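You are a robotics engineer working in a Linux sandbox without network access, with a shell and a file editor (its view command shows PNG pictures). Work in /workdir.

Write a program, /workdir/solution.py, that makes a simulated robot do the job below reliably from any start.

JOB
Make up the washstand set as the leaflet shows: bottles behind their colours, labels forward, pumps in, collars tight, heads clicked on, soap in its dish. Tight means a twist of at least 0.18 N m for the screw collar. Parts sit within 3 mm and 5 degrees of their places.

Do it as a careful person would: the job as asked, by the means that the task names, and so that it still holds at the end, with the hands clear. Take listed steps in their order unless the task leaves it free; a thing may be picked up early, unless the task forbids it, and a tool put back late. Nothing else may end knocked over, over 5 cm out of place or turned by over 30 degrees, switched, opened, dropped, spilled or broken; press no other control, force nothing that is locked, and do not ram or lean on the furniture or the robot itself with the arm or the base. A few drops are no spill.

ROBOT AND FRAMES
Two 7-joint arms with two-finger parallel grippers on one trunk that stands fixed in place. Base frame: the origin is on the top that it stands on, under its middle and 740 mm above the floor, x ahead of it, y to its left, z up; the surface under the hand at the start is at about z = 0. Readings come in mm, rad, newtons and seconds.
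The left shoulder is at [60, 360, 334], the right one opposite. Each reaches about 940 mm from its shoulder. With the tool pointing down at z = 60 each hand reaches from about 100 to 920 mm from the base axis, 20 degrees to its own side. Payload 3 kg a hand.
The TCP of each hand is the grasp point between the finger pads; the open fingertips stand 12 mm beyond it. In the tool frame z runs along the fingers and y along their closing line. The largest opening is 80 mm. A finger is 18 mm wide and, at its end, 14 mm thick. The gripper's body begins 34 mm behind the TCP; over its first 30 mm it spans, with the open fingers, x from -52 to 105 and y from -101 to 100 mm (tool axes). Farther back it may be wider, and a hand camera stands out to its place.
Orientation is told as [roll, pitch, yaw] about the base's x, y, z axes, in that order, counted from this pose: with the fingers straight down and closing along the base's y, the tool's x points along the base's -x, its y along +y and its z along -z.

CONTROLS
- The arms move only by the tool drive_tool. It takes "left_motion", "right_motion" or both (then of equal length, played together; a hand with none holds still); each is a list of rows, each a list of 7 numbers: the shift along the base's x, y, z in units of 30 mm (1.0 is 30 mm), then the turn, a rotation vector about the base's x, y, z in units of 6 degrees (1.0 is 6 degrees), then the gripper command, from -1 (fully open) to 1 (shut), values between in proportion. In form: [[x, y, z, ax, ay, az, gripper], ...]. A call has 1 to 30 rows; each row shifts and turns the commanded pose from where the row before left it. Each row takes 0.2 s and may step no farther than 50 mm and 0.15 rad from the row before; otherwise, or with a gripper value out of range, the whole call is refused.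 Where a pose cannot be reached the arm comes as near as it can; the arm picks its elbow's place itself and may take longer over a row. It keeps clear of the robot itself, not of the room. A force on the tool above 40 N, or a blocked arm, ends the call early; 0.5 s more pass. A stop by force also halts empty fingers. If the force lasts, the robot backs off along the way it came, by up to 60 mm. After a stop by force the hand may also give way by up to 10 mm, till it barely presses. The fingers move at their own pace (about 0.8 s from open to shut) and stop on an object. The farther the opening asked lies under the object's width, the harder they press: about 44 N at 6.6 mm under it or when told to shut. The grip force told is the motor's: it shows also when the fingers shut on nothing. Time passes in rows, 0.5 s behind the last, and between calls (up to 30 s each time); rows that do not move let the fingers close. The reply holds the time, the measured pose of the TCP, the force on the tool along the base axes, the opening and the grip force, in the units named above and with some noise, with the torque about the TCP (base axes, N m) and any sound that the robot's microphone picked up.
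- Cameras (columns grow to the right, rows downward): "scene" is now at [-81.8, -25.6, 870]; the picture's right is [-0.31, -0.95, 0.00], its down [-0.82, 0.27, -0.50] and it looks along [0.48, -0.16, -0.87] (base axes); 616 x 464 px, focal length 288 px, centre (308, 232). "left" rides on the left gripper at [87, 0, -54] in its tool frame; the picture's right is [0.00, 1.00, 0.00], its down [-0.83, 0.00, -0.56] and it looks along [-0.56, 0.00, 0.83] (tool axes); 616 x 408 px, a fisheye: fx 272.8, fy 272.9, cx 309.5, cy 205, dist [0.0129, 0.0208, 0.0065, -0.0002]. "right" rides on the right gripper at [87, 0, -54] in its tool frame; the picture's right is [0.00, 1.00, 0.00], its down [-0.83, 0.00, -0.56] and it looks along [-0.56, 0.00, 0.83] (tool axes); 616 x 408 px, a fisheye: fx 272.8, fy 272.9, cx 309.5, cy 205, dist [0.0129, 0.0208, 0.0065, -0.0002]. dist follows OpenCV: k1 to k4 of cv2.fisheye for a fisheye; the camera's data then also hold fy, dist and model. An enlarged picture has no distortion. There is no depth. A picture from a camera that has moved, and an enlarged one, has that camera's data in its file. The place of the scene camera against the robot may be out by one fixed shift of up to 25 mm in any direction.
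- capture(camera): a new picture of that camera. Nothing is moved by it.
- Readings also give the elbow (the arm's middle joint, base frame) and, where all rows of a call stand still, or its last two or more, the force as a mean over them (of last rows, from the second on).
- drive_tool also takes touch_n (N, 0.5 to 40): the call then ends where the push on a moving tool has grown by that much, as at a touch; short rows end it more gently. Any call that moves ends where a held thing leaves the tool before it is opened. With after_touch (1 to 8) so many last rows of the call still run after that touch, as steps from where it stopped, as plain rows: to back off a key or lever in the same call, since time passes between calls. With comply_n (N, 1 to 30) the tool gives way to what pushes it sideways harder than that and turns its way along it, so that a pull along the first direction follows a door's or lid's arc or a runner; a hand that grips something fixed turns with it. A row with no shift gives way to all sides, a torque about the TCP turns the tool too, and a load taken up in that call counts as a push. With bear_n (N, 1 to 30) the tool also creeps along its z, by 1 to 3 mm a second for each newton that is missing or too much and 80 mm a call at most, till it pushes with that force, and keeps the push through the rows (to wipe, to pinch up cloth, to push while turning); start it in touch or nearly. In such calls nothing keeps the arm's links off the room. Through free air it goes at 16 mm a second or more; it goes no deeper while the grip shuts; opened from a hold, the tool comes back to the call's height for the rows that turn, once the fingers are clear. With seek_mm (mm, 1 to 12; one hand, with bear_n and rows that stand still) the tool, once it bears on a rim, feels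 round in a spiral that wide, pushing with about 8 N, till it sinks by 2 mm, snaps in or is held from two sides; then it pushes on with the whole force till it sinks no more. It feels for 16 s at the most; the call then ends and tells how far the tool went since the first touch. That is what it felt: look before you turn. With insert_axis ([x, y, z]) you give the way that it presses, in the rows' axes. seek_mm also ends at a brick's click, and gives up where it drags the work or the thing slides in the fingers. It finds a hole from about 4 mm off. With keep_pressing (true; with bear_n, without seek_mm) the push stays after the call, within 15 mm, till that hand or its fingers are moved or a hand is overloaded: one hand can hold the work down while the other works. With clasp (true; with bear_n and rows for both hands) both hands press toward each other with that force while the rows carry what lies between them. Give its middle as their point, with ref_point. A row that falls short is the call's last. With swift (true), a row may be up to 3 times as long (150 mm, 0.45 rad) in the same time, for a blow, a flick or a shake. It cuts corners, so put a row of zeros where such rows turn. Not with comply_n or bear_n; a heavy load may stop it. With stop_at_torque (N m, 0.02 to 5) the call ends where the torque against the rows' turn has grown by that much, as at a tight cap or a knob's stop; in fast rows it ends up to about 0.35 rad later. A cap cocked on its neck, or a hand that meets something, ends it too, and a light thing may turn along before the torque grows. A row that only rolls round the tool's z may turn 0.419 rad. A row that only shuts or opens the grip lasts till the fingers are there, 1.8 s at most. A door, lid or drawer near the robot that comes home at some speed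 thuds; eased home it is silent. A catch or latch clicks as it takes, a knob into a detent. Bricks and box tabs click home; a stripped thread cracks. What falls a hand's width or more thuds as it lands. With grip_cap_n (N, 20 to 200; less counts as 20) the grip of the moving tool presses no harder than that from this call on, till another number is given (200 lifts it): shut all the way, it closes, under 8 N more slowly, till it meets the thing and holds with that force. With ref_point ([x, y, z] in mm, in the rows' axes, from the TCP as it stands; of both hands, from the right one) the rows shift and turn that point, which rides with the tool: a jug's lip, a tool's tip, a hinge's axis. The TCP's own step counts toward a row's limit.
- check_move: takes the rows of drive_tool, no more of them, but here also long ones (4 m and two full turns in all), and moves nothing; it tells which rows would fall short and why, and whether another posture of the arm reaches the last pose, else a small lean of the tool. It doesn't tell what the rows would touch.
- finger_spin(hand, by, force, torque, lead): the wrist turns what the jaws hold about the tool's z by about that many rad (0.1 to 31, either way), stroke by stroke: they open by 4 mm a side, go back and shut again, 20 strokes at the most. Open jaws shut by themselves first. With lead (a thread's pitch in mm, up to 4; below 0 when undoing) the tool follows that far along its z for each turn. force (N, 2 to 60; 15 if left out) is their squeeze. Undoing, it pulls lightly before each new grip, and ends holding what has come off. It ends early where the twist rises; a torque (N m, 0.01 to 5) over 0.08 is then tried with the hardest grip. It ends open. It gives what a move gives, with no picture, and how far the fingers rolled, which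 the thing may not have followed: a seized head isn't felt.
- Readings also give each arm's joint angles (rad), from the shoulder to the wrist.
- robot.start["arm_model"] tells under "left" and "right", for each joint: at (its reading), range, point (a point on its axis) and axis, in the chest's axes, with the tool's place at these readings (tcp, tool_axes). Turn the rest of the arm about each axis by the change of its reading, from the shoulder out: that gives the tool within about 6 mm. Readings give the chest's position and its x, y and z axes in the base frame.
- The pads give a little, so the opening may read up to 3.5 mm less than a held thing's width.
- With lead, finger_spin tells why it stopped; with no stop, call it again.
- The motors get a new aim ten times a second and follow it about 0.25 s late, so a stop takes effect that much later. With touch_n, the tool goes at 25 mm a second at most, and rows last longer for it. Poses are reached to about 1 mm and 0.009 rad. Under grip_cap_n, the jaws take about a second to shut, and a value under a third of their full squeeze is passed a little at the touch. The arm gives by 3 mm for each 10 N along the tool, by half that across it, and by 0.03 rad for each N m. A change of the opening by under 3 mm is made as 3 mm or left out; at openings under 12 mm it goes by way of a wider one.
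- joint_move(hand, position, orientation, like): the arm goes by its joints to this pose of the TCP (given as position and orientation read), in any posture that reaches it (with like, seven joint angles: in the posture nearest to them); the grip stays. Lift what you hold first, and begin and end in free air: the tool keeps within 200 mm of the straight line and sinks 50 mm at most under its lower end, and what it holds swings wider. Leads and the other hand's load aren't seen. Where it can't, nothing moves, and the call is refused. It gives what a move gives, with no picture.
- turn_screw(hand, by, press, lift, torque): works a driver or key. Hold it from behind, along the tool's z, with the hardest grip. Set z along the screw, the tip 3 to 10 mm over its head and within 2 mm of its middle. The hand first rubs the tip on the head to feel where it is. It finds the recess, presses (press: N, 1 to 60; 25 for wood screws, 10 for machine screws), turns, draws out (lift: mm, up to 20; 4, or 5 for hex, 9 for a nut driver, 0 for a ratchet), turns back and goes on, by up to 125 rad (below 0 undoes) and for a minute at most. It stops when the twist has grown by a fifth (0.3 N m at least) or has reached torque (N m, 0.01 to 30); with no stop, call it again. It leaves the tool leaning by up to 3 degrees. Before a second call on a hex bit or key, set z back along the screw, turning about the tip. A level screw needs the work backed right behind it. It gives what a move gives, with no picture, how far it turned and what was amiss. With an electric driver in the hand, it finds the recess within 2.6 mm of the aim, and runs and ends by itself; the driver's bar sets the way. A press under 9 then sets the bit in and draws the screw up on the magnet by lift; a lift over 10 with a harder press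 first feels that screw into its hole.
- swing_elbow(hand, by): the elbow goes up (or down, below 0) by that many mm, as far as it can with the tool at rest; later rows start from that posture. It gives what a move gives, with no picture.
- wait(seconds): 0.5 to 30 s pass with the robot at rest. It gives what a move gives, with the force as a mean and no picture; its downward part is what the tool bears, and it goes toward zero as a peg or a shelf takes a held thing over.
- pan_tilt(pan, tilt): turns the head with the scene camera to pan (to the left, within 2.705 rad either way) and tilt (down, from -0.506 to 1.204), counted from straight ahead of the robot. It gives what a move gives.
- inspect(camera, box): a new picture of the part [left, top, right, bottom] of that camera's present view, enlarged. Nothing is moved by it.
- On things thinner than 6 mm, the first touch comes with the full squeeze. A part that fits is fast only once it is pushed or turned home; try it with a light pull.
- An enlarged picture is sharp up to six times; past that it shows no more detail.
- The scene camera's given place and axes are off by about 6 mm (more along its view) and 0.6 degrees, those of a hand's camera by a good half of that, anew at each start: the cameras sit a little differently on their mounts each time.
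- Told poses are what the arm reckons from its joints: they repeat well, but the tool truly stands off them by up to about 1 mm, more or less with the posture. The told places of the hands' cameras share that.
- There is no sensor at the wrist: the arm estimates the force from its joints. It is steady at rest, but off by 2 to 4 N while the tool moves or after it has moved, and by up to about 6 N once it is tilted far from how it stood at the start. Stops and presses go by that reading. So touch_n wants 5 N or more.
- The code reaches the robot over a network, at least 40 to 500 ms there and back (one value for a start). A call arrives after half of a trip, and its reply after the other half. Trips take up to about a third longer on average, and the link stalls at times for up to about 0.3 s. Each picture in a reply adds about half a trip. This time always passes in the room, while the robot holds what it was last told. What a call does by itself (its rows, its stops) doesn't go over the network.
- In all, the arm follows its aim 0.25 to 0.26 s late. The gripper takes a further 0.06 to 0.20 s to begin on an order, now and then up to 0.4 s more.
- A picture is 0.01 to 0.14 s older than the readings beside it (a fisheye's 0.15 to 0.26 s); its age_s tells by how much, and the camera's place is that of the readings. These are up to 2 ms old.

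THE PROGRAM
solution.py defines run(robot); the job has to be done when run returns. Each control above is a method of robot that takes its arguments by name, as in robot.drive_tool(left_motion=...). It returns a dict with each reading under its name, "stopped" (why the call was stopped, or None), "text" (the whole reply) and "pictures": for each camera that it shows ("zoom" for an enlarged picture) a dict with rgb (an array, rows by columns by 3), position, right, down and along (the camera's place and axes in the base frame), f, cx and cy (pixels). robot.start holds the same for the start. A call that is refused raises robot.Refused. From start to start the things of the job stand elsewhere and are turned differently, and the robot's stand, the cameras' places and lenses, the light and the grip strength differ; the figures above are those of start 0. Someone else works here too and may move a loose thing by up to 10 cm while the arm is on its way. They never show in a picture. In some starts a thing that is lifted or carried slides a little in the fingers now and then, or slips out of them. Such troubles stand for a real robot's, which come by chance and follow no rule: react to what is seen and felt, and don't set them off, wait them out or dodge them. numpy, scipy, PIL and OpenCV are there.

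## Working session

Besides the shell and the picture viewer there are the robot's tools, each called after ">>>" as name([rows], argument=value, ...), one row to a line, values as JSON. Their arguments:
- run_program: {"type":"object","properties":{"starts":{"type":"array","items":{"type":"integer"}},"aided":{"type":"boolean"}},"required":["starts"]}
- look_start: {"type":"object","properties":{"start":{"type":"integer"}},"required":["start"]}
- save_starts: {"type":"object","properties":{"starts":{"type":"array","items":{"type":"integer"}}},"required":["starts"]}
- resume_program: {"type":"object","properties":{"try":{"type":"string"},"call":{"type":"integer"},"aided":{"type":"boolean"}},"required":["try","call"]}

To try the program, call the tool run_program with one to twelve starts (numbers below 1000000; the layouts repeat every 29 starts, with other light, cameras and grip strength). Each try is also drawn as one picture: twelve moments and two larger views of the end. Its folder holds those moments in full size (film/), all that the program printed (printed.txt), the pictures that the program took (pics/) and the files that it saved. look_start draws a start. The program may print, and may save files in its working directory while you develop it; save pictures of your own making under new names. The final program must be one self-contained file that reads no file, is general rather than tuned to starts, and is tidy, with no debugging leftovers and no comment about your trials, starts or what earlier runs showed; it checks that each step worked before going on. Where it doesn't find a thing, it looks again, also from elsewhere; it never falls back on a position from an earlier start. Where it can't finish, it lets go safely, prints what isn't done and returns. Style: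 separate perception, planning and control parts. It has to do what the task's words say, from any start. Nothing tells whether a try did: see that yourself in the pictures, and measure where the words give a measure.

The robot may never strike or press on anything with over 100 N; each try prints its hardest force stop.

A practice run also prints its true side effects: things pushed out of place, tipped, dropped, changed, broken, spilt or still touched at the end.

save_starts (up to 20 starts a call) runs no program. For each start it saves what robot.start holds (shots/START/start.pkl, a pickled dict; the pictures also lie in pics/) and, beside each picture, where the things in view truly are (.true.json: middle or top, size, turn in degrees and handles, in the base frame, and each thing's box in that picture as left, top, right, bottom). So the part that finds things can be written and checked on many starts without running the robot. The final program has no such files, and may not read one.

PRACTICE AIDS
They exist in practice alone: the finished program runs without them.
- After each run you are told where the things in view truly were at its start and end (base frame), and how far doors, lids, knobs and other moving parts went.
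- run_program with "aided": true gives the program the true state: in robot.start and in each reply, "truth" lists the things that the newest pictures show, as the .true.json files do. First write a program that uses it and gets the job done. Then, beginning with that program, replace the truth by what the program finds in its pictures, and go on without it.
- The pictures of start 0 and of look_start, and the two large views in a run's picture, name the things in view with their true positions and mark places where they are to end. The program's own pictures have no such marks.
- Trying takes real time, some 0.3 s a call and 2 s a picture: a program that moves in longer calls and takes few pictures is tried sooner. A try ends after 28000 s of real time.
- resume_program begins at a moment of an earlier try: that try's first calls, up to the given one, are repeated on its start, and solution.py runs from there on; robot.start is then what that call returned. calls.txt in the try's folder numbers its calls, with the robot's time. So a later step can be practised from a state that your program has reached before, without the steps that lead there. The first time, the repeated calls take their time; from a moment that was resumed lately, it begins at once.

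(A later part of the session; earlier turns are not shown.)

>>> run_program(starts=[0], aided=true)

```text
start 0: the program ran to its end; ended at 39 s after 27 calls; force stops 0; side effects: none; picture: runs/012_start0/film.png
truly, at the start (base frame, mm): cement caddy middle [432.0, -274.0, 18.0], turned 50.0 degrees; yellow pump bottle middle [255.0, 68.0, 57.0], turned 28.0 degrees; pump insert middle [614.0, -295.0, 89.0], turned -46.0 degrees; green pump bottle middle [140.0, 29.0, 57.0], turned -28.0 degrees; pump insert middle [656.0, -338.0, 89.0], turned -46.0 degrees; purple pump bottle middle [329.0, -16.0, 57.0], turned -161.0 degrees; pump insert middle [698.0, -381.0, 89.0], turned -46.0 degrees; pink soap cake middle [115.0, -130.0, 12.0], turned 127.0 degrees; screw collar middle [402.0, -482.0, 9.0], turned -61.0 degrees; pump head middle [535.0, -356.0, 20.0], turned 24.0 degrees; screw collar middle [458.0, -516.0, 9.0], turned -18.0 degrees; pump head middle [583.0, -405.0, 20.0], turned 138.0 degrees; screw collar middle [487.0, -596.0, 9.0], turned -19.0 degrees; pump head middle [629.0, -447.0, 20.0], turned 138.0 degrees; washstand set leaflet middle [560.0, 8.0, 133.0], turned -51.0 degrees; peg board middle [575.0, -414.0, 8.0], turned -42.0 degrees
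truly, at the end (base frame, mm): cement caddy middle [432.0, -274.0, 18.0], turned 50.0 degrees; yellow pump bottle middle [255.0, 68.0, 57.0], turned 28.0 degrees; pump insert middle [614.0, -295.0, 89.0], turned -46.0 degrees; green pump bottle middle [140.0, 29.0, 57.0], turned -28.0 degrees; pump insert middle [656.0, -338.0, 89.0], turned -46.0 degrees; purple pump bottle middle [329.0, -16.0, 57.0], turned -161.0 degrees; pump insert middle [698.0, -381.0, 89.0], turned -46.0 degrees; pink soap cake middle [115.0, -130.0, 12.0], turned 127.0 degrees; screw collar middle [402.0, -482.0, 9.0], turned -61.0 degrees; pump head middle [535.0, -356.0, 20.0], turned 24.0 degrees; screw collar middle [458.0, -516.0, 9.0], turned -18.0 degrees; pump head middle [583.0, -405.0, 20.0], turned 138.0 degrees; screw collar middle [487.0, -596.0, 9.0], turned -19.0 degrees; pump head middle [629.0, -447.0, 20.0], turned 138.0 degrees; pump stand middle [656.0, -338.0, 62.0], turned -46.0 degrees; peg board middle [575.0, -414.0, 8.0], turned -42.0 degrees
  [18] leaflet 0.84
  [18] caddy 0.71
  [18] stand 0.88
  [27] calibrated 0.9641857862339116 [-3.91 -1.02 -2.97] [-0.13 -0.51  0.06]
Traceback (most recent call last):
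  File "solution.py", line 1626, in run
    try: _run(_REC)
         ~~~~^^^^^^
  File "solution.py", line 1576, in run
    Washstand(robot).make_up()
    ~~~~~~~~~~~~~~~~~~~~~~~~^^
  File "solution.py", line 1563, in make_up
    self.explore()
    ~~~~~~~~~~~~^^
  File "solution.py", line 1284, in explore
    self.find_pumps()
    ~~~~~~~~~~~~~~~^^
  File "solution.py", line 1309, in find_pumps
    picture = self.look_at(np.array([hole[:3, 3] + 15 * UP for hole in holes]), 35, lowest=220)
  File "solution.py", line 1253, in look_at
    self.travel(best_view(self.scene.things, points, distance, self.arm.joints, **wishes), 80)
    ~~~~~~~~~~~^^^^^^^^^^^^^^^^^^^^^^^^^^^^^^^^^^^^^^^^^^^^^^^^^^^^^^^^^^^^^^^^^^^^^^^^^^^^^^^
  File "solution.py", line 1246, in travel
    raise Trouble('a pose is out of reach')
<run_path>.Trouble: a pose is out of reach
calls 27 pictures 12 cpu 4
```

```bash
cd /workdir && wc -l src/*.py && cat src/p1_shapes.py src/p1b_models.py
```

```text
  178 src/p1_shapes.py
  132 src/p1b_models.py
  257 src/p2_see.py
  194 src/p3_find.py
  317 src/p4_plan.py
  138 src/p5_control.py
  360 src/p6_job.py
 1576 total
"""Makes up the washstand set with the right arm and its hand camera.

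The file has five parts: geometry and shapes, perception, planning, control and the job.
Lengths are in mm and angles in rad; a pose is a 4 x 4 matrix in the base frame.
"""
import itertools
from dataclasses import dataclass, field

import cv2
import numpy as np
from scipy.spatial.transform import Rotation

# ======================================================================================
# Geometry and shapes
# ======================================================================================

DEG = np.pi / 180
UP = np.array([0.0, 0.0, 1.0])
TOOL_DOWN = np.diag([-1.0, 1.0, -1.0])
CORNERS = np.array(list(itertools.product((0, 1), repeat=3)))


class Trouble(Exception):
    """A step did not go as planned."""


def turn(axis, angle):
    """Rotation matrices about a coordinate axis (0, 1 or 2), one for each angle."""
    angle = np.asarray(angle, float)
    i, j = (axis + 1) % 3, (axis + 2) % 3
    matrix = np.zeros(angle.shape + (3, 3))
    matrix[..., axis, axis] = 1
    matrix[..., i, i] = matrix[..., j, j] = np.cos(angle)
    matrix[..., j, i] = np.sin(angle)
    matrix[..., i, j] = -np.sin(angle)
    return matrix


def make_pose(position=(0, 0, 0), rotation=np.eye(3)):
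    position, rotation = np.asarray(position, float), np.asarray(rotation, float)
    pose = np.zeros(np.broadcast_shapes(position.shape[:-1], rotation.shape[:-2]) + (4, 4))
    pose[..., :3, :3], pose[..., :3, 3], pose[..., 3, 3] = rotation, position, 1
    return pose


def flat_pose(x, y, z=0.0, yaw=0.0):
    return make_pose((x, y, z), turn(2, yaw))


def tool_rotation(heading, lean):
    """The tool pointing down, camera opposite the heading, wrist leaning toward the heading."""
    return turn(2, heading) @ turn(1, lean) @ TOOL_DOWN


def inverse(pose):
    return np.linalg.inv(pose)


def place(pose, points):
    return np.asarray(points, float) @ pose[:3, :3].T + pose[:3, 3]


def shifted(pose, offset):
    return make_pose(offset) @ pose


def raised(pose, height):
    return shifted(pose, height * UP)


def spun(pose, centre, angle):
    """The pose turned about the vertical line through a point."""
    return make_pose(centre, turn(2, angle)) @ shifted(pose, -np.asarray(centre))


def wrap(angle, period=2 * np.pi):
    return (angle + period / 2) % period - period / 2


def unit(vectors):
    return vectors / np.maximum(np.linalg.norm(vectors, axis=-1, keepdims=True), 1e-12)


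def yaw_of(pose):
    return np.arctan2(pose[..., 1, 0], pose[..., 0, 0])


def tilt_of(pose):
    return np.arccos(np.clip(pose[..., 2, 2], -1, 1))


def rotation_vector(rotation):
    return Rotation.from_matrix(rotation).as_rotvec()


def from_rotation_vector(vector):
    return Rotation.from_rotvec(vector).as_matrix()


def angle_between(a, b):
    return np.linalg.norm(rotation_vector(a[:3, :3].T @ b[:3, :3]))


def box(x, y, z):
    """A box as its lowest and highest corner; a single number means that far to both sides."""
    return np.array([span if np.ndim(span) else (-span, span) for span in (x, y, z)], float).T


def box_corners(extent):
    return extent[CORNERS, np.arange(3)]


def box_skin(extent, step):
    """Points on the top and the sides of a box."""
    counts = np.ceil((extent[1] - extent[0]) / step).astype(int) + 1
    grid = np.stack(np.meshgrid(*map(np.linspace, extent[0], extent[1], counts)), -1).reshape(-1, 3)
    on_top_or_side = (grid == extent[1]).any(1) | (grid[:, :2] == extent[0, :2]).any(1)
    return grid[on_top_or_side]


def sheet(corner, across, along, step):
    """Points on the parallelogram that two edges span from a corner."""
    a, b = (np.linspace(0, 1, 2 + int(np.linalg.norm(edge) / size)) for edge, size in zip((across, along), step))
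    return (corner + a[:, None, None] * across + b[:, None] * along).reshape(-1, len(corner))


def ring(radius, z, count=36):
    angles = np.linspace(0, 2 * np.pi, count, endpoint=False)
    return np.stack([radius * np.cos(angles), radius * np.sin(angles), np.full(count, z)], 1)


def lathe(*profile):
    """Corners of a round convex body, from (radius, z) pairs."""
    return np.vstack([ring(radius, z) for radius, z in profile])


def rounded_box(half_x, half_y, bottom, top, radius):
    slopes = np.linspace(-np.pi / 2, np.pi / 2, 9)
    ball = np.vstack([ring(np.cos(s), np.sin(s), 16) for s in slopes]).round(6)
    core = box(half_x - radius, half_y - radius, (bottom + radius, top - radius))
    return np.vstack([corner + radius * ball[(ball * (2 * side - 1) >= 0).all(1)]
                      for corner, side in zip(box_corners(core), CORNERS)])


def tube(start, end, radius):
    start, end = np.array(start, float), np.array(end, float)
    across = np.linalg.svd((end - start)[None])[2][1:]
    rim = ring(radius, 0, 12)[:, :2] @ across
    return np.vstack([start + rim, end + rim])


def loop(points):
    """The edges of a closed polygon, as pairs of points."""
    points = np.asarray(points, float)
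    return np.stack([points, np.roll(points, -1, 0)], 1)


def rectangle(x, y, half_x, half_y, z):
    return loop([(x - half_x, y - half_y, z), (x + half_x, y - half_y, z),
                 (x + half_x, y + half_y, z), (x - half_x, y + half_y, z)])


@dataclass
class Shape:
    """A thing's form in its own frame."""
    pieces: list                 # convex point sets whose union gives the outline
    boxes: list                  # a coarse hull, for hiding and for collisions
    creases: np.ndarray = field(default_factory=lambda: np.zeros((0, 2, 3)))
    skin: np.ndarray = None      # points for collisions; those on the boxes if left out

    def __post_init__(self):
        corners = np.vstack([box_corners(extent) for extent in self.boxes])
        self.bounds = np.array([corners.min(0), corners.max(0)])
        self.middle = self.bounds.mean(0)
        self.bulk = max(self.boxes, key=lambda extent: np.prod(extent[1] - extent[0])).mean(0)
        self.radius = np.linalg.norm(self.bounds[1] - self.middle)
        if self.skin is None:
            self.skin = np.vstack([box_skin(extent, np.clip(self.radius / 14, 6, 24)) for extent in self.boxes])


def rounded_square(half, radius, z):
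    quarter = np.linspace(0, np.pi / 2, 7)
    arc = np.stack([half - radius * (1 - np.cos(quarter)), half - radius * (1 - np.sin(quarter)), np.full(7, z)], 1)
    return np.vstack([arc @ turn(2, k * np.pi / 2).T for k in range(4)])


def finger_boxes(opening, margin=0.0):
    half, grow = opening / 2, np.array([[-margin], [margin]])
    return [np.sort(extent * (1, side, 1), 0) + grow for side in (-1, 1) for extent in (
        box(9.5, (half, half + 15), (-6, 12)),
        box(10, (half + 4, half + 21), (-18, -6)),
        box(10.5, (half + 10, half + 27), (-34, -18)))]


# The hand without its fingers, in the tool frame: body, block, camera on its stalk, cable and knob.
HAND_BOXES = [box(21, 102, (-60, -34)), box(24, 104, (-112, -60)), box((-52, 0), 19, (-82, -43)),
              box((0, 80), 6, (-98, -64)), box((76, 100), 14, (-82, -46)), box((76, 109), 14, (-72, -57)),
              box(8, (0, 104), (-126, -112)), box(26, (-91, 0), (-158, -112))]
WRIST_DRUMS = [box(33, 1, (-108, -85)), box(45, 1, (-300, -108))]      # round about the tool's axis


def hand_screens(opening):
    """What of the hand hides things from its own camera."""
    return finger_boxes(opening, 1.3) + [box((-30, 22), 105, (-110, -33))]


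# The caddy's front is its -y side; so are a bottle's label and a head's spout.
BOTTLE_COLOURS = ('yellow', 'green', 'purple')
POCKET_X, POCKET_Y, POCKET_FLOOR = (-80.0, 0.0, 80.0), 35.4, 12.0
MARK_Y, BLOCK_TOP, LEDGE_TOP = -2.0, 36.0, 18.2
DISH = flat_pose(0, -45, 10)
STAND_HOLES, STAND_TOP = (-60.0, 0.0, 60.0), 124.0
BOARD_TOP = 8.0
NECK_TOP = 113.0             # this and the next heights count from the bottle's foot
STEM_TOP = NECK_TOP + 34.0
COLLAR_LOOSE, COLLAR_TIGHT = 107.5, 100.0
HEAD_HOME = 138.5
THREAD_PITCH = 2.9

CADDY = Shape(
    pieces=[], boxes=[box(122, (-6.3, 73), (0, BLOCK_TOP)), box(122, (-73, -6.3), (0, LEDGE_TOP))],
    creases=np.vstack([rectangle(0, 33.35, 122, 39.65, BLOCK_TOP)[1:], rectangle(0, -49, 122, 24, LEDGE_TOP)[[0, 1, 3]],
                       rectangle(0, DISH[1, 3], 34.65, 23.7, LEDGE_TOP),
                       *[rectangle(x, POCKET_Y, 28.2, 28.2, BLOCK_TOP) for x in POCKET_X]]))
BOTTLE = Shape(
    pieces=[np.vstack([rounded_square(*level) for level in (
        (22, 1, 0), (24.8, 2.5, 1.5), (26, 3.6, 5), (26, 3.6, 83.5), (24.9, 3.6, 88), (21, 3.6, 93))]),
        lathe((11.9, 93), (11.9, NECK_TOP))],
    boxes=[box(26, 26, (0, 91)), box(12, 12, (91, NECK_TOP))], creases=loop(ring(8.9, NECK_TOP)))
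INSERT = Shape(
    pieces=[lathe((12.15, 0), (12.15, 2.6)), lathe((7, 2.6), (7, 14.5), (6, 15.5)), lathe((4, 15.5), (4, 32.6), (3.1, 33.9)),
            lathe((7.8, 0), (7.8, -34.5), (2.65, -48)), lathe((2.65, -48), (2.65, -105))],
    boxes=[box(12, 12, (0, 2.6)), box(7, 7, (-45, 15.5)), box(4, 4, (-105, 34))])
COLLAR = Shape(pieces=[lathe((15.85, 0), (15.95, 18.4))], boxes=[box(15, 15, (0, 18.4))], creases=loop(ring(7.8, 18.4)))
HEAD = Shape(
    pieces=[lathe((7.8, 0), (7.8, 11.8)), lathe((12.2, 11.8), (12.7, 12.3), (12.7, 22), (12.2, 22.7), (6, 23.7)),
            tube((0, 0, 17.8), (0, -30.7, 17.8), 3.25), tube((0, -29.7, 18.3), (0, -34.4, 13.6), 2.95)],
    boxes=[box(7.8, 7.8, (0, 12)), box(12, 12, (12, 24)), box(3.3, (-36, 0), (12, 21))])
SOAP = Shape(pieces=[rounded_box(31.05, 20.1, 0, 23.8, 5.2)], boxes=[box(31, 20, (0, 24))])
STAND = Shape([], [box(100, 40, (0, 10)), box(100, 18, (0, STAND_TOP))])
LEAFLET = Shape(
    pieces=[], boxes=[box(208, 95 * (1 - level / 8), (33 * level - 33, 33 * level - 1)) for level in range(1, 8)],
    creases=loop([(-210, -96.5, 0), (210, -96.5, 0), (210, 0, 265), (-210, 0, 265)]),
    skin=np.vstack([sheet((-210, -97, 0), (420, 0, 0), (0, 96, 265), (16, 7)),
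                    sheet((-210, 97, 0), (420, 0, 0), (0, -96, 265), (40, 20))]))
WALL = Shape([], [box(380, (70, 72), (0, 700))])      # a bound for the wall behind the leaflet, in its frame
MAST = Shape([], [box(42, 42, (0, 80)), box((-110, 74), 29, (75, 104))]
             + [box((-24 - z / 8, 26 - z / 9), 16 + z / 60, (z, z + 100)) for z in range(100, 900, 100)])
ARM_FOOT = Shape([], [box((-155, 0), 97, (0, 40)), box((-140, 0), 75, (0, 140)), box(72, 72, (0, 400))])
ARM_FOOT.skin = np.vstack([box_skin(extent, 18) for extent in ARM_FOOT.boxes[:2]]
                          + [ring(73 if z < 150 else 64, z, 28) for z in range(0, 400, 15)])


def resting(*turns_and_heights):
    return [make_pose(height * UP, rotation) for rotation, height in turns_and_heights]


@dataclass(eq=False)
class Kind:
    """How parts of one sort look, lie and may be gripped."""
    name: str
    shape: Shape
    grip_height: float       # of the pads' middle on the part
    tip_floor: float         # the fingertips stay above this height on the part
    grips: list              # the hand's heading on the part (degrees), width, y of the pads' middle, cost
    leans: tuple             # of the hand on the upright part, in degrees
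    symmetry: int            # the part fits its place after a turn by this many degrees; 0: after any
    look_alike: int          # its outline is the same after a turn by this many degrees; 0: after any
    rests: list              # how it lies on a flat top: upright first, if it can stand
    squeeze: float           # N
    sure: float              # a fit with a score above this is beyond doubt


ALL_ROUND = range(0, 360, 15)
LEANS = (-30, -20, -10, 0, 10, 20, 27, 34, 41, 48, 54)
BOTTLES = Kind('bottle', BOTTLE, 82, 72, [(heading, 52, 0, 0) for heading in (0, 90, 180, 270)], LEANS, 360, 90,
               resting((np.eye(3), 0), (turn(1, 90 * DEG), 26)), 26, 0.7)
INSERTS = Kind('pump', INSERT, 13.5, 4.2, [(heading, 14, 0, 0) for heading in ALL_ROUND], LEANS[:-1], 0, 0,
               resting((turn(1, 84.8 * DEG), 12.1)), 24, 0.55)
COLLARS = Kind('collar', COLLAR, 15, 3.5, [(heading, 32, 0, 0) for heading in ALL_ROUND], LEANS, 0, 0,
               resting((np.eye(3), 0), (turn(1, 90 * DEG), 16)), 22, 0.7)
HEADS = Kind('head', HEAD, 17, 3.5,
             [(side + off, 25.4, 0, (off / 25) ** 2) for side in (90, 270) for off in range(-36, 37, 12)]
             + [(side, 49, -11.7, 8) for side in (0, 180)], LEANS, 360, 360, resting((np.eye(3), 0)), 28, 0.7)
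SOAPS = Kind('soap', SOAP, 20, 11,
             [(side, 62, y, abs(y) / 4) for side in (90, 270) for y in (-8, -4, 0, 4, 8)]
             + [(side, 40, 0, 0) for side in (0, 180)], (-25, -15, -6, -3) + LEANS, 180, 180, resting((np.eye(3), 0)),
             20, 0.6)


@dataclass(eq=False)
class Thing:
    name: str
    shape: Shape
    pose: np.ndarray
    colour: str = None
    kind: Kind = None
    seated: bool = False

    @property
    def corners(self):
        return place(self.pose, box_corners(self.shape.bounds))

    @property
    def middle(self):
        return place(self.pose, self.shape.middle)

    @property
    def screen(self):
        return self.pose, self.shape.boxes
```

```bash
cd /workdir && cat src/p4_plan.py
```

```text
# ======================================================================================
# Planning
# ======================================================================================

SHOULDER = np.array([60.0, -360.0, 334.0])
JOINT_RANGE = np.array([[-2.862, -1.728, -2.862, 0.105, -2.862, -0.576, -3.648],
                        [2.862, 1.728, 2.862, 3.037, 2.862, 3.124, 2.077]])
JOINT_RESERVE = np.array([0.1, 0.1, 0.1, 0.02, 0.1, 0.08, 0.08])
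PAD_DEPTH = 3.0              # the pads' middle lies this far beyond the TCP
FAR = 60.0                   # clearances beyond this count alike


def azimuth_of(points):
    return np.arctan2(points[..., 1] - SHOULDER[1], points[..., 0] - SHOULDER[0])


def radius_of(points):
    return np.linalg.norm(points[..., :2] - SHOULDER[:2], axis=-1)


def heading_of(tool):
    return np.arctan2(-tool[..., 0, 1], tool[..., 1, 1])


def arm_frames(joints):
    """The tool's pose, the elbow, the wrist and the wrist's bending axis for rows of joint angles."""
    q1, q2, q3, q4, q5, q6, q7 = joints.T
    upper_arm = turn(2, q1) @ turn(1, q2) @ turn(2, q3)
    forearm = upper_arm @ turn(1, q4)
    hand = forearm @ turn(2, q5) @ turn(1, q6)
    elbow = SHOULDER + upper_arm @ (82.5, 0, 316)
    wrist = elbow + forearm @ (-82.5, 0, 384)
    return make_pose(wrist + hand @ (-88, 0, 207), hand @ turn(2, q7)), elbow, wrist, hand[..., 1]


def postures(tools):
    """For each tool pose the easiest joint angles that reach it, and how strained they are (inf: none do).

    The last joint is tried all over its range; the other six then follow in closed form.
    """
    tip, middle = tools[:, :3, 3], JOINT_RANGE.mean(0)
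    q7 = (azimuth_of(tip) - heading_of(tools))[:, None] + np.tile(np.arange(-180, 180, 6) * DEG, 2)
    branch = np.repeat((1, -1), q7.shape[1] // 2)
    hand = tools[:, None, :3, :3] @ turn(2, -q7)
    span = tip[:, None] - hand @ (-88, 0, 207) - SHOULDER
    upper, lower = np.hypot(82.5, 316), np.hypot(82.5, 384)
    with np.errstate(invalid='ignore'):
        q4 = (np.arccos(((span ** 2).sum(2) - upper ** 2 - lower ** 2) / (2 * upper * lower))
              + np.arctan2(82.5, 316) + np.arctan2(82.5, 384))
        in_forearm = turn(1, -q4) @ (82.5, 0, 316) + (-82.5, 0, 384)
        x, y, z = np.einsum('nkij,nki->jnk', hand, span)
        q6 = branch * np.arccos(in_forearm[..., 2] / np.hypot(x, z)) - np.arctan2(x, z)
        q5 = np.arctan2(0, in_forearm[..., 0]) - np.arctan2(y, x * np.cos(q6) + z * np.sin(q6))
        arm = hand @ turn(1, -q6) @ turn(2, -q5) @ turn(1, -q4)
        side = np.where(arm[..., 2, 0] > 0, -1, 1)
        q1 = np.arctan2(side * arm[..., 1, 2], side * arm[..., 0, 2])
        q2 = side * np.arccos(np.clip(arm[..., 2, 2], -1, 1))
        q3 = np.arctan2(side * arm[..., 2, 1], -side * arm[..., 2, 0])
        joints = middle + wrap(np.stack([q1, q2, q3, q4, q5, q6, q7], -1) - middle)
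        spare = np.minimum(joints - JOINT_RANGE[0], JOINT_RANGE[1] - joints) / JOINT_RESERVE
        strain = (2 * ramp(spare, 4, 1).sum(2) + 0.4 * q3 ** 2 + joints[..., 4] ** 2
                  + 20 * ramp((arm @ (82.5, 0, 316))[..., 2], 200, 0))
        strain[~(spare > 1).all(2)] = np.inf
    rows, best = np.arange(len(tools)), strain.argmin(1)
    return joints[rows, best], strain[rows, best]


def box_gaps(tools, boxes, points, as_drums=False):
    """For each tool pose, the least distance from the boxes that ride on it to the points."""
    gaps = np.full(len(tools), FAR)
    boxes = np.array(boxes, np.float32)
    low, high = boxes[:, 0].min(0) - FAR, boxes[:, 1].max(0) + FAR
    for index, tool in enumerate(tools):
        local = ((points - tool[:3, 3]) @ tool[:3, :3]).astype(np.float32)
        if as_drums:
            local[:, 0], local[:, 1] = np.hypot(local[:, 0], local[:, 1]), 0
        local = local[((local > low) & (local < high)).all(1)]
        if len(local):
            beyond = np.maximum(boxes[:, 0, None] - local, local - boxes[:, 1, None])
            distances = np.linalg.norm(np.maximum(beyond, 0), axis=2) + np.minimum(beyond.max(2), 0)
            gaps[index] = min(FAR, distances.min())
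    return gaps


def table_gaps(tools, boxes):
    corners = np.vstack([box_corners(extent) for extent in boxes])
    return (tools[:, 2, :3] @ corners.T).min(1) + tools[:, 2, 3]


class Obstacles:
    """The things that the arm has to miss. Hosts are those that the fingers work on."""

    def __init__(self, things, hosts=()):
        def skins(group):
            return np.vstack([np.zeros((0, 3))] + [place(thing.pose, thing.shape.skin) for thing in group])
        self.all = skins(things)
        self.foreign = skins(thing for thing in things if thing not in hosts)
        self.tall = self.all[(self.all[:, 2] > 90) & (radius_of(self.all) > 110)]

    def clearance(self, tools, joints, opening, load=None):
        """The least gap from fingers, hand, forearm and load (its grasp and boxes) to anything."""
        if not len(tools):
            return np.zeros(0)
        low, high = tools[:, :3, 3].min(0), tools[:, :3, 3].max(0)

        def near(points, reach):
            return points[np.linalg.norm(points - np.clip(points, low, high), axis=1) < reach + FAR]
        fingers = finger_boxes(opening)
        gaps = [box_gaps(tools, fingers, near(self.foreign, 80)), table_gaps(tools, fingers) + 3,
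                box_gaps(tools, HAND_BOXES, near(self.all, 180)), table_gaps(tools, HAND_BOXES),
                box_gaps(tools, WRIST_DRUMS, near(self.tall, 300), as_drums=True)]
        if load:
            carried = tools @ inverse(load[0])
            gaps += [box_gaps(carried, load[1], near(self.foreign, 140)), table_gaps(carried, load[1])]
        _, elbow, wrist, axis = arm_frames(joints)
        tall = near(self.tall, 480)
        for (share, aside, radius), side in itertools.product(((0, 42, 58), (0.3, 55, 66), (0.6, 20, 66)), (-1, 1)):
            centres = wrist + share * (elbow - wrist) + side * aside * axis
            squares = (centres ** 2).sum(1)[:, None] + (tall ** 2).sum(1) - 2 * centres @ tall.T
            gaps += [np.sqrt(squares.min(1, initial=1e6)) - radius, centres[:, 2] - radius]
        return np.min(gaps, 0)

    def costs(self, tools, opening, rises=(0,), least=2.5):
        """How awkward each tool pose is, also when lifted by the rises; inf where it can't be had."""
        costs = np.zeros(len(tools))
        for rise in rises:
            live = np.flatnonzero(np.isfinite(costs))
            lifted = raised(tools[live], rise)
            joints, strain = postures(lifted)
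            gaps, reached = np.zeros(len(live)), np.isfinite(strain)
            gaps[reached] = self.clearance(lifted[reached], joints[reached], opening)
            costs[live] = np.where(gaps > least, np.maximum(costs[live], strain + 30 / np.maximum(gaps, 1)), np.inf)
        return costs


@dataclass
class Grasps:
    """Ways to hold a part. Those of one family are alike once the part is in its place."""
    poses: np.ndarray        # the tool in the part's frame
    widths: np.ndarray
    families: np.ndarray
    costs: np.ndarray


def grasps_of(kind, upright):
    """The grasps on a standing part, or else the wider choice for one that has to be stood up."""
    leans, depths = (kind.leans, (0,)) if upright else (range(-80, 81, 10), (0, 4))
    spout = np.vstack([tube((0, -y, 17.8), (0, -y - 1, 17.8), 3.3) for y in range(13, 36, 3)])
    rows, families = [], {}
    for (heading, width, y, cost), lean, depth in itertools.product(kind.grips, leans, depths):
        rotation = tool_rotation(heading * DEG, lean * DEG)
        height = max(kind.grip_height, kind.tip_floor + 9 * np.cos(lean * DEG) + 9.5 * abs(np.sin(lean * DEG)))
        pose = make_pose((0, y, height) - (PAD_DEPTH + depth) * rotation[:, 2], rotation)
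        if kind is HEADS and y == 0 and box_gaps(pose[None], finger_boxes(width), spout)[0] < 1:
            continue
        mirrored = kind.symmetry == 180 and heading >= 180
        family = (heading % kind.symmetry if kind.symmetry else 0, -y if mirrored else y, lean, depth)
        rows.append((pose, width, families.setdefault(family, len(families)),
                     cost + (lean / 18) ** 2 * upright + depth / 2))
    return Grasps(*map(np.array, zip(*rows)))


def grasp_costs(obstacles, grasps, pose, play, rises, wanted=None):
    """The cost of each grasp on a part at this pose, with the fingers so much wider than the part."""
    tools = pose @ grasps.poses
    usable = (abs(tools[:, 2, 1]) < 0.3) & (tools[:, 2, 2] < -0.1) & (True if wanted is None else wanted)
    costs = np.full(len(tools), np.inf)
    for width in set(grasps.widths[usable]):
        group = usable & (grasps.widths == width)
        costs[group] = obstacles.costs(tools[group], min(80, width + play), rises)
    return costs


def best_pairs(grasps, pick_costs, put_costs):
    """(cost, grasp to pick with, grasp to put down with) for each family, the cheapest first."""
    pairs = []
    for family in set(grasps.families):
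        members = np.flatnonzero(grasps.families == family)
        pick, put = members[pick_costs[members].argmin()], members[put_costs[members].argmin()]
        pairs.append((pick_costs[pick] + put_costs[put] + grasps.costs[pick], pick, put))
    return sorted(pair for pair in pairs if np.isfinite(pair[0]))


def joint_samples(waypoints):
    """Closely spaced postures along straight joint moves through the waypoints."""
    legs = [np.linspace(a, b, 2 + int(max(abs(b - a)[:6].max() / 0.05, abs(b - a)[6] / 0.2)))
            for a, b in zip(waypoints, waypoints[1:])]
    return np.vstack(legs)


def plan_route(obstacles, start, goal, opening, load=None):
    """Postures that lead from the start posture to the goal posture, over the things if need be."""
    ends = np.array([start, goal])
    tools = arm_frames(ends)[0]
    allowed = obstacles.clearance(tools, ends, opening, load)
    best, best_margin = None, -8.0
    for height, reach in [(0, 0)] + list(itertools.product((130, 190, 250, 310, 370, 430), (700, 430))):
        waypoints = [start, goal]
        if height:
            overs = tools.copy()
            overs[:, 2, 3] = np.maximum(overs[:, 2, 3], height)
            radii = radius_of(overs[:, :3, 3])
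            overs[:, :2, 3] = SHOULDER[:2] + (overs[:, :2, 3] - SHOULDER[:2]) * (np.minimum(radii, reach) / radii)[:, None]
            for _ in range(5):
                joints, strain = postures(overs)
                overs[:, :3, 3] += 25 * (strain > 3)[:, None] * turn(2, azimuth_of(overs[:, :3, 3]))[:, :, 0]
            if np.isinf(strain).any():
                continue
            waypoints = [start, *joints, goal]
        samples = joint_samples(waypoints)
        path = arm_frames(samples)[0]
        from_ends = np.linalg.norm(path[:, None, :3] - tools[:, :3], axis=2) @ (100, 100, 0, 1)
        wanted = np.minimum(25, (0.7 * allowed + 0.1 * from_ends - 2).min(1))
        margin = (obstacles.clearance(path, samples, opening, load) - wanted).min()
        if margin > best_margin:
            best, best_margin = waypoints, margin
        if margin >= 0:
            break
    if best is None:
        raise Trouble('no free way for the arm')
    return best


def view_poses(target, distance, headings, leans):
    """Tool poses from which the camera has the target in the part of its view that is free of the fingers."""
    rotations = np.array([tool_rotation(heading, lean) for heading in headings for lean in leans])
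    sight = np.array([-np.sin(24 * DEG), 0, np.cos(24 * DEG)])
    return make_pose(target - rotations @ (CAMERA_IN_TOOL[:3, 3] + distance * sight), rotations)


def survey_poses():
    """Tool poses high over the table whose pictures together show all of it."""
    stations = [(-62, 21), (-40, -6), (-18, 21), (4, -6), (26, 21), (44, -6), (70, -2), (70, 21)]
    return [make_pose(place(flat_pose(*SHOULDER[:2], 0, azimuth * DEG), (330, 0, 380)),
                      tool_rotation(azimuth * DEG, lean * DEG)) for azimuth, lean in stations]


def best_view(things, points, distance, joints, heading=None, leans=(-10, 5, 20, 35), lowest=0):
    """A tool pose near the present posture with a clear view of the points, about from the heading if given."""
    target = points.mean(0)
    headings = np.arange(0, 360, 30) * DEG if heading is None else heading + np.arange(-45, 46, 15) * DEG
    obstacles, screens = Obstacles(things), [thing.screen for thing in things]
    for farther in (0, 60, 130):
        tools = view_poses(target, distance + farther, headings, np.array(leans) * DEG)
        costs = obstacles.costs(tools, 80, least=18) + np.where(tools[:, 2, 3] < lowest, np.inf, 0)
        costs += 0.5 * np.linalg.norm(postures(tools)[0] - joints, axis=1)
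        if heading is not None:
            costs += 4 * abs(wrap(heading_of(tools) - heading))
        for index in np.flatnonzero(np.isfinite(costs)):
            eye = place(tools[index], CAMERA_IN_TOOL[:3, 3])
            costs[index] += 30 * blocked(eye, points + 0.1 * (eye - points), screens).mean()
        if np.isfinite(costs).any():
            return tools[costs.argmin()]
    raise Trouble('no place to look from')


PICK_PLAY, PUT_PLAY = 16, 10         # by so much the fingers open wider than the part
HOVER = 55                           # the hand looks from so far above its grasp


def plan_transfer(things, part, goal, rise, pick_hosts=(), put_hosts=(), lift=HOVER):
    """The ways to take a part to a goal that is met from the rise above: (cost, pick grasp, put grasp, width)."""
    grasps = grasps_of(part.kind, tilt_of(part.pose) < 20 * DEG)
    picks = grasp_costs(Obstacles(things, [part, *pick_hosts]), grasps, part.pose, PICK_PLAY, {0, HOVER, lift})
    puts = grasp_costs(Obstacles([thing for thing in things if thing is not part], put_hosts), grasps, goal,
                       PUT_PLAY, {0, HOVER, rise}, np.isin(grasps.families, grasps.families[np.isfinite(picks)]))
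    return [(cost, grasps.poses[pick], grasps.poses[put], grasps.widths[pick])
            for cost, pick, put in best_pairs(grasps, picks, puts)]


def peep_pose(obstacles, tool, opening, load, points):
    """A pose at or beside the given one from which the load leaves the points in view."""
    away = turn(2, heading_of(tool))[:, 0]
    tools = np.array([shifted(tool, aside * away + up * UP)
                      for aside, up in ((0, 0), (15, 0), (30, 0), (30, 20), (45, 15), (0, 30), (60, 25))])
    joints, strain = postures(tools)
    gaps = obstacles.clearance(tools, joints, opening, load)
    costs = np.arange(len(tools)) * 0.02
    for index, pose in enumerate(tools):
        screens = [(pose, hand_screens(opening)), (pose @ inverse(load[0]), np.array(load[1]) + [[-3], [3]])]
        costs[index] += blocked(place(pose, CAMERA_IN_TOOL[:3, 3]), points, screens).mean()
    costs[1:][np.isinf(strain[1:]) | (gaps[1:] < min(8, gaps[0] - 0.5))] = np.inf
    return tools[costs.argmin()]


def plan_strokes(things, stack, collar):
    """The tool in the collar's frame at the start of a clockwise stroke, and the angle free for the stroke."""
    grasps, obstacles = grasps_of(COLLARS, True), Obstacles(things, stack)
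    tight = flat_pose(*collar.pose[:2, 3], POCKET_FLOOR + COLLAR_TIGHT)
    costs = grasp_costs(obstacles, grasps, tight, 12, (0, HOVER)) + grasps.costs
    wrists = postures(tight @ grasps.poses)[0][:, 6]
    best = (np.inf, None, 0)
    for family in set(grasps.families):
        members = np.flatnonzero(grasps.families == family)
        for first, steps in itertools.product(range(len(members)), (2, 3, 4, 6, 8)):
            span = members[(first - np.arange(steps + 1)) % len(members)]
            cost = costs[span].max() + 30 / steps
            if cost < best[0] and (abs(np.diff(wrists[span])) < 0.7).all():
                best = (cost, grasps.poses[span[0]], steps * 2 * np.pi / len(members))
    if best[1] is None:
        raise Trouble('no room to turn the collar')
    return best[1:]


def plan_push(things, stack, top):
    """The tool pose at which the shut fingertips touch a point from above."""
    tools, costs = [], []
    for heading, lean in itertools.product(ALL_ROUND, (0, -12, 12, 24, 36)):
        rotation = tool_rotation(heading * DEG, lean * DEG)
        tools.append(make_pose(top - rotation @ (-8 * np.sign(lean), 0, 12), rotation))
        costs.append(abs(lean) / 3)
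    costs = costs + Obstacles(things, stack).costs(np.array(tools), 0, (-4, 30))
    if np.isinf(costs.min()):
        raise Trouble('no room to push the head')
    return tools[costs.argmin()]
```

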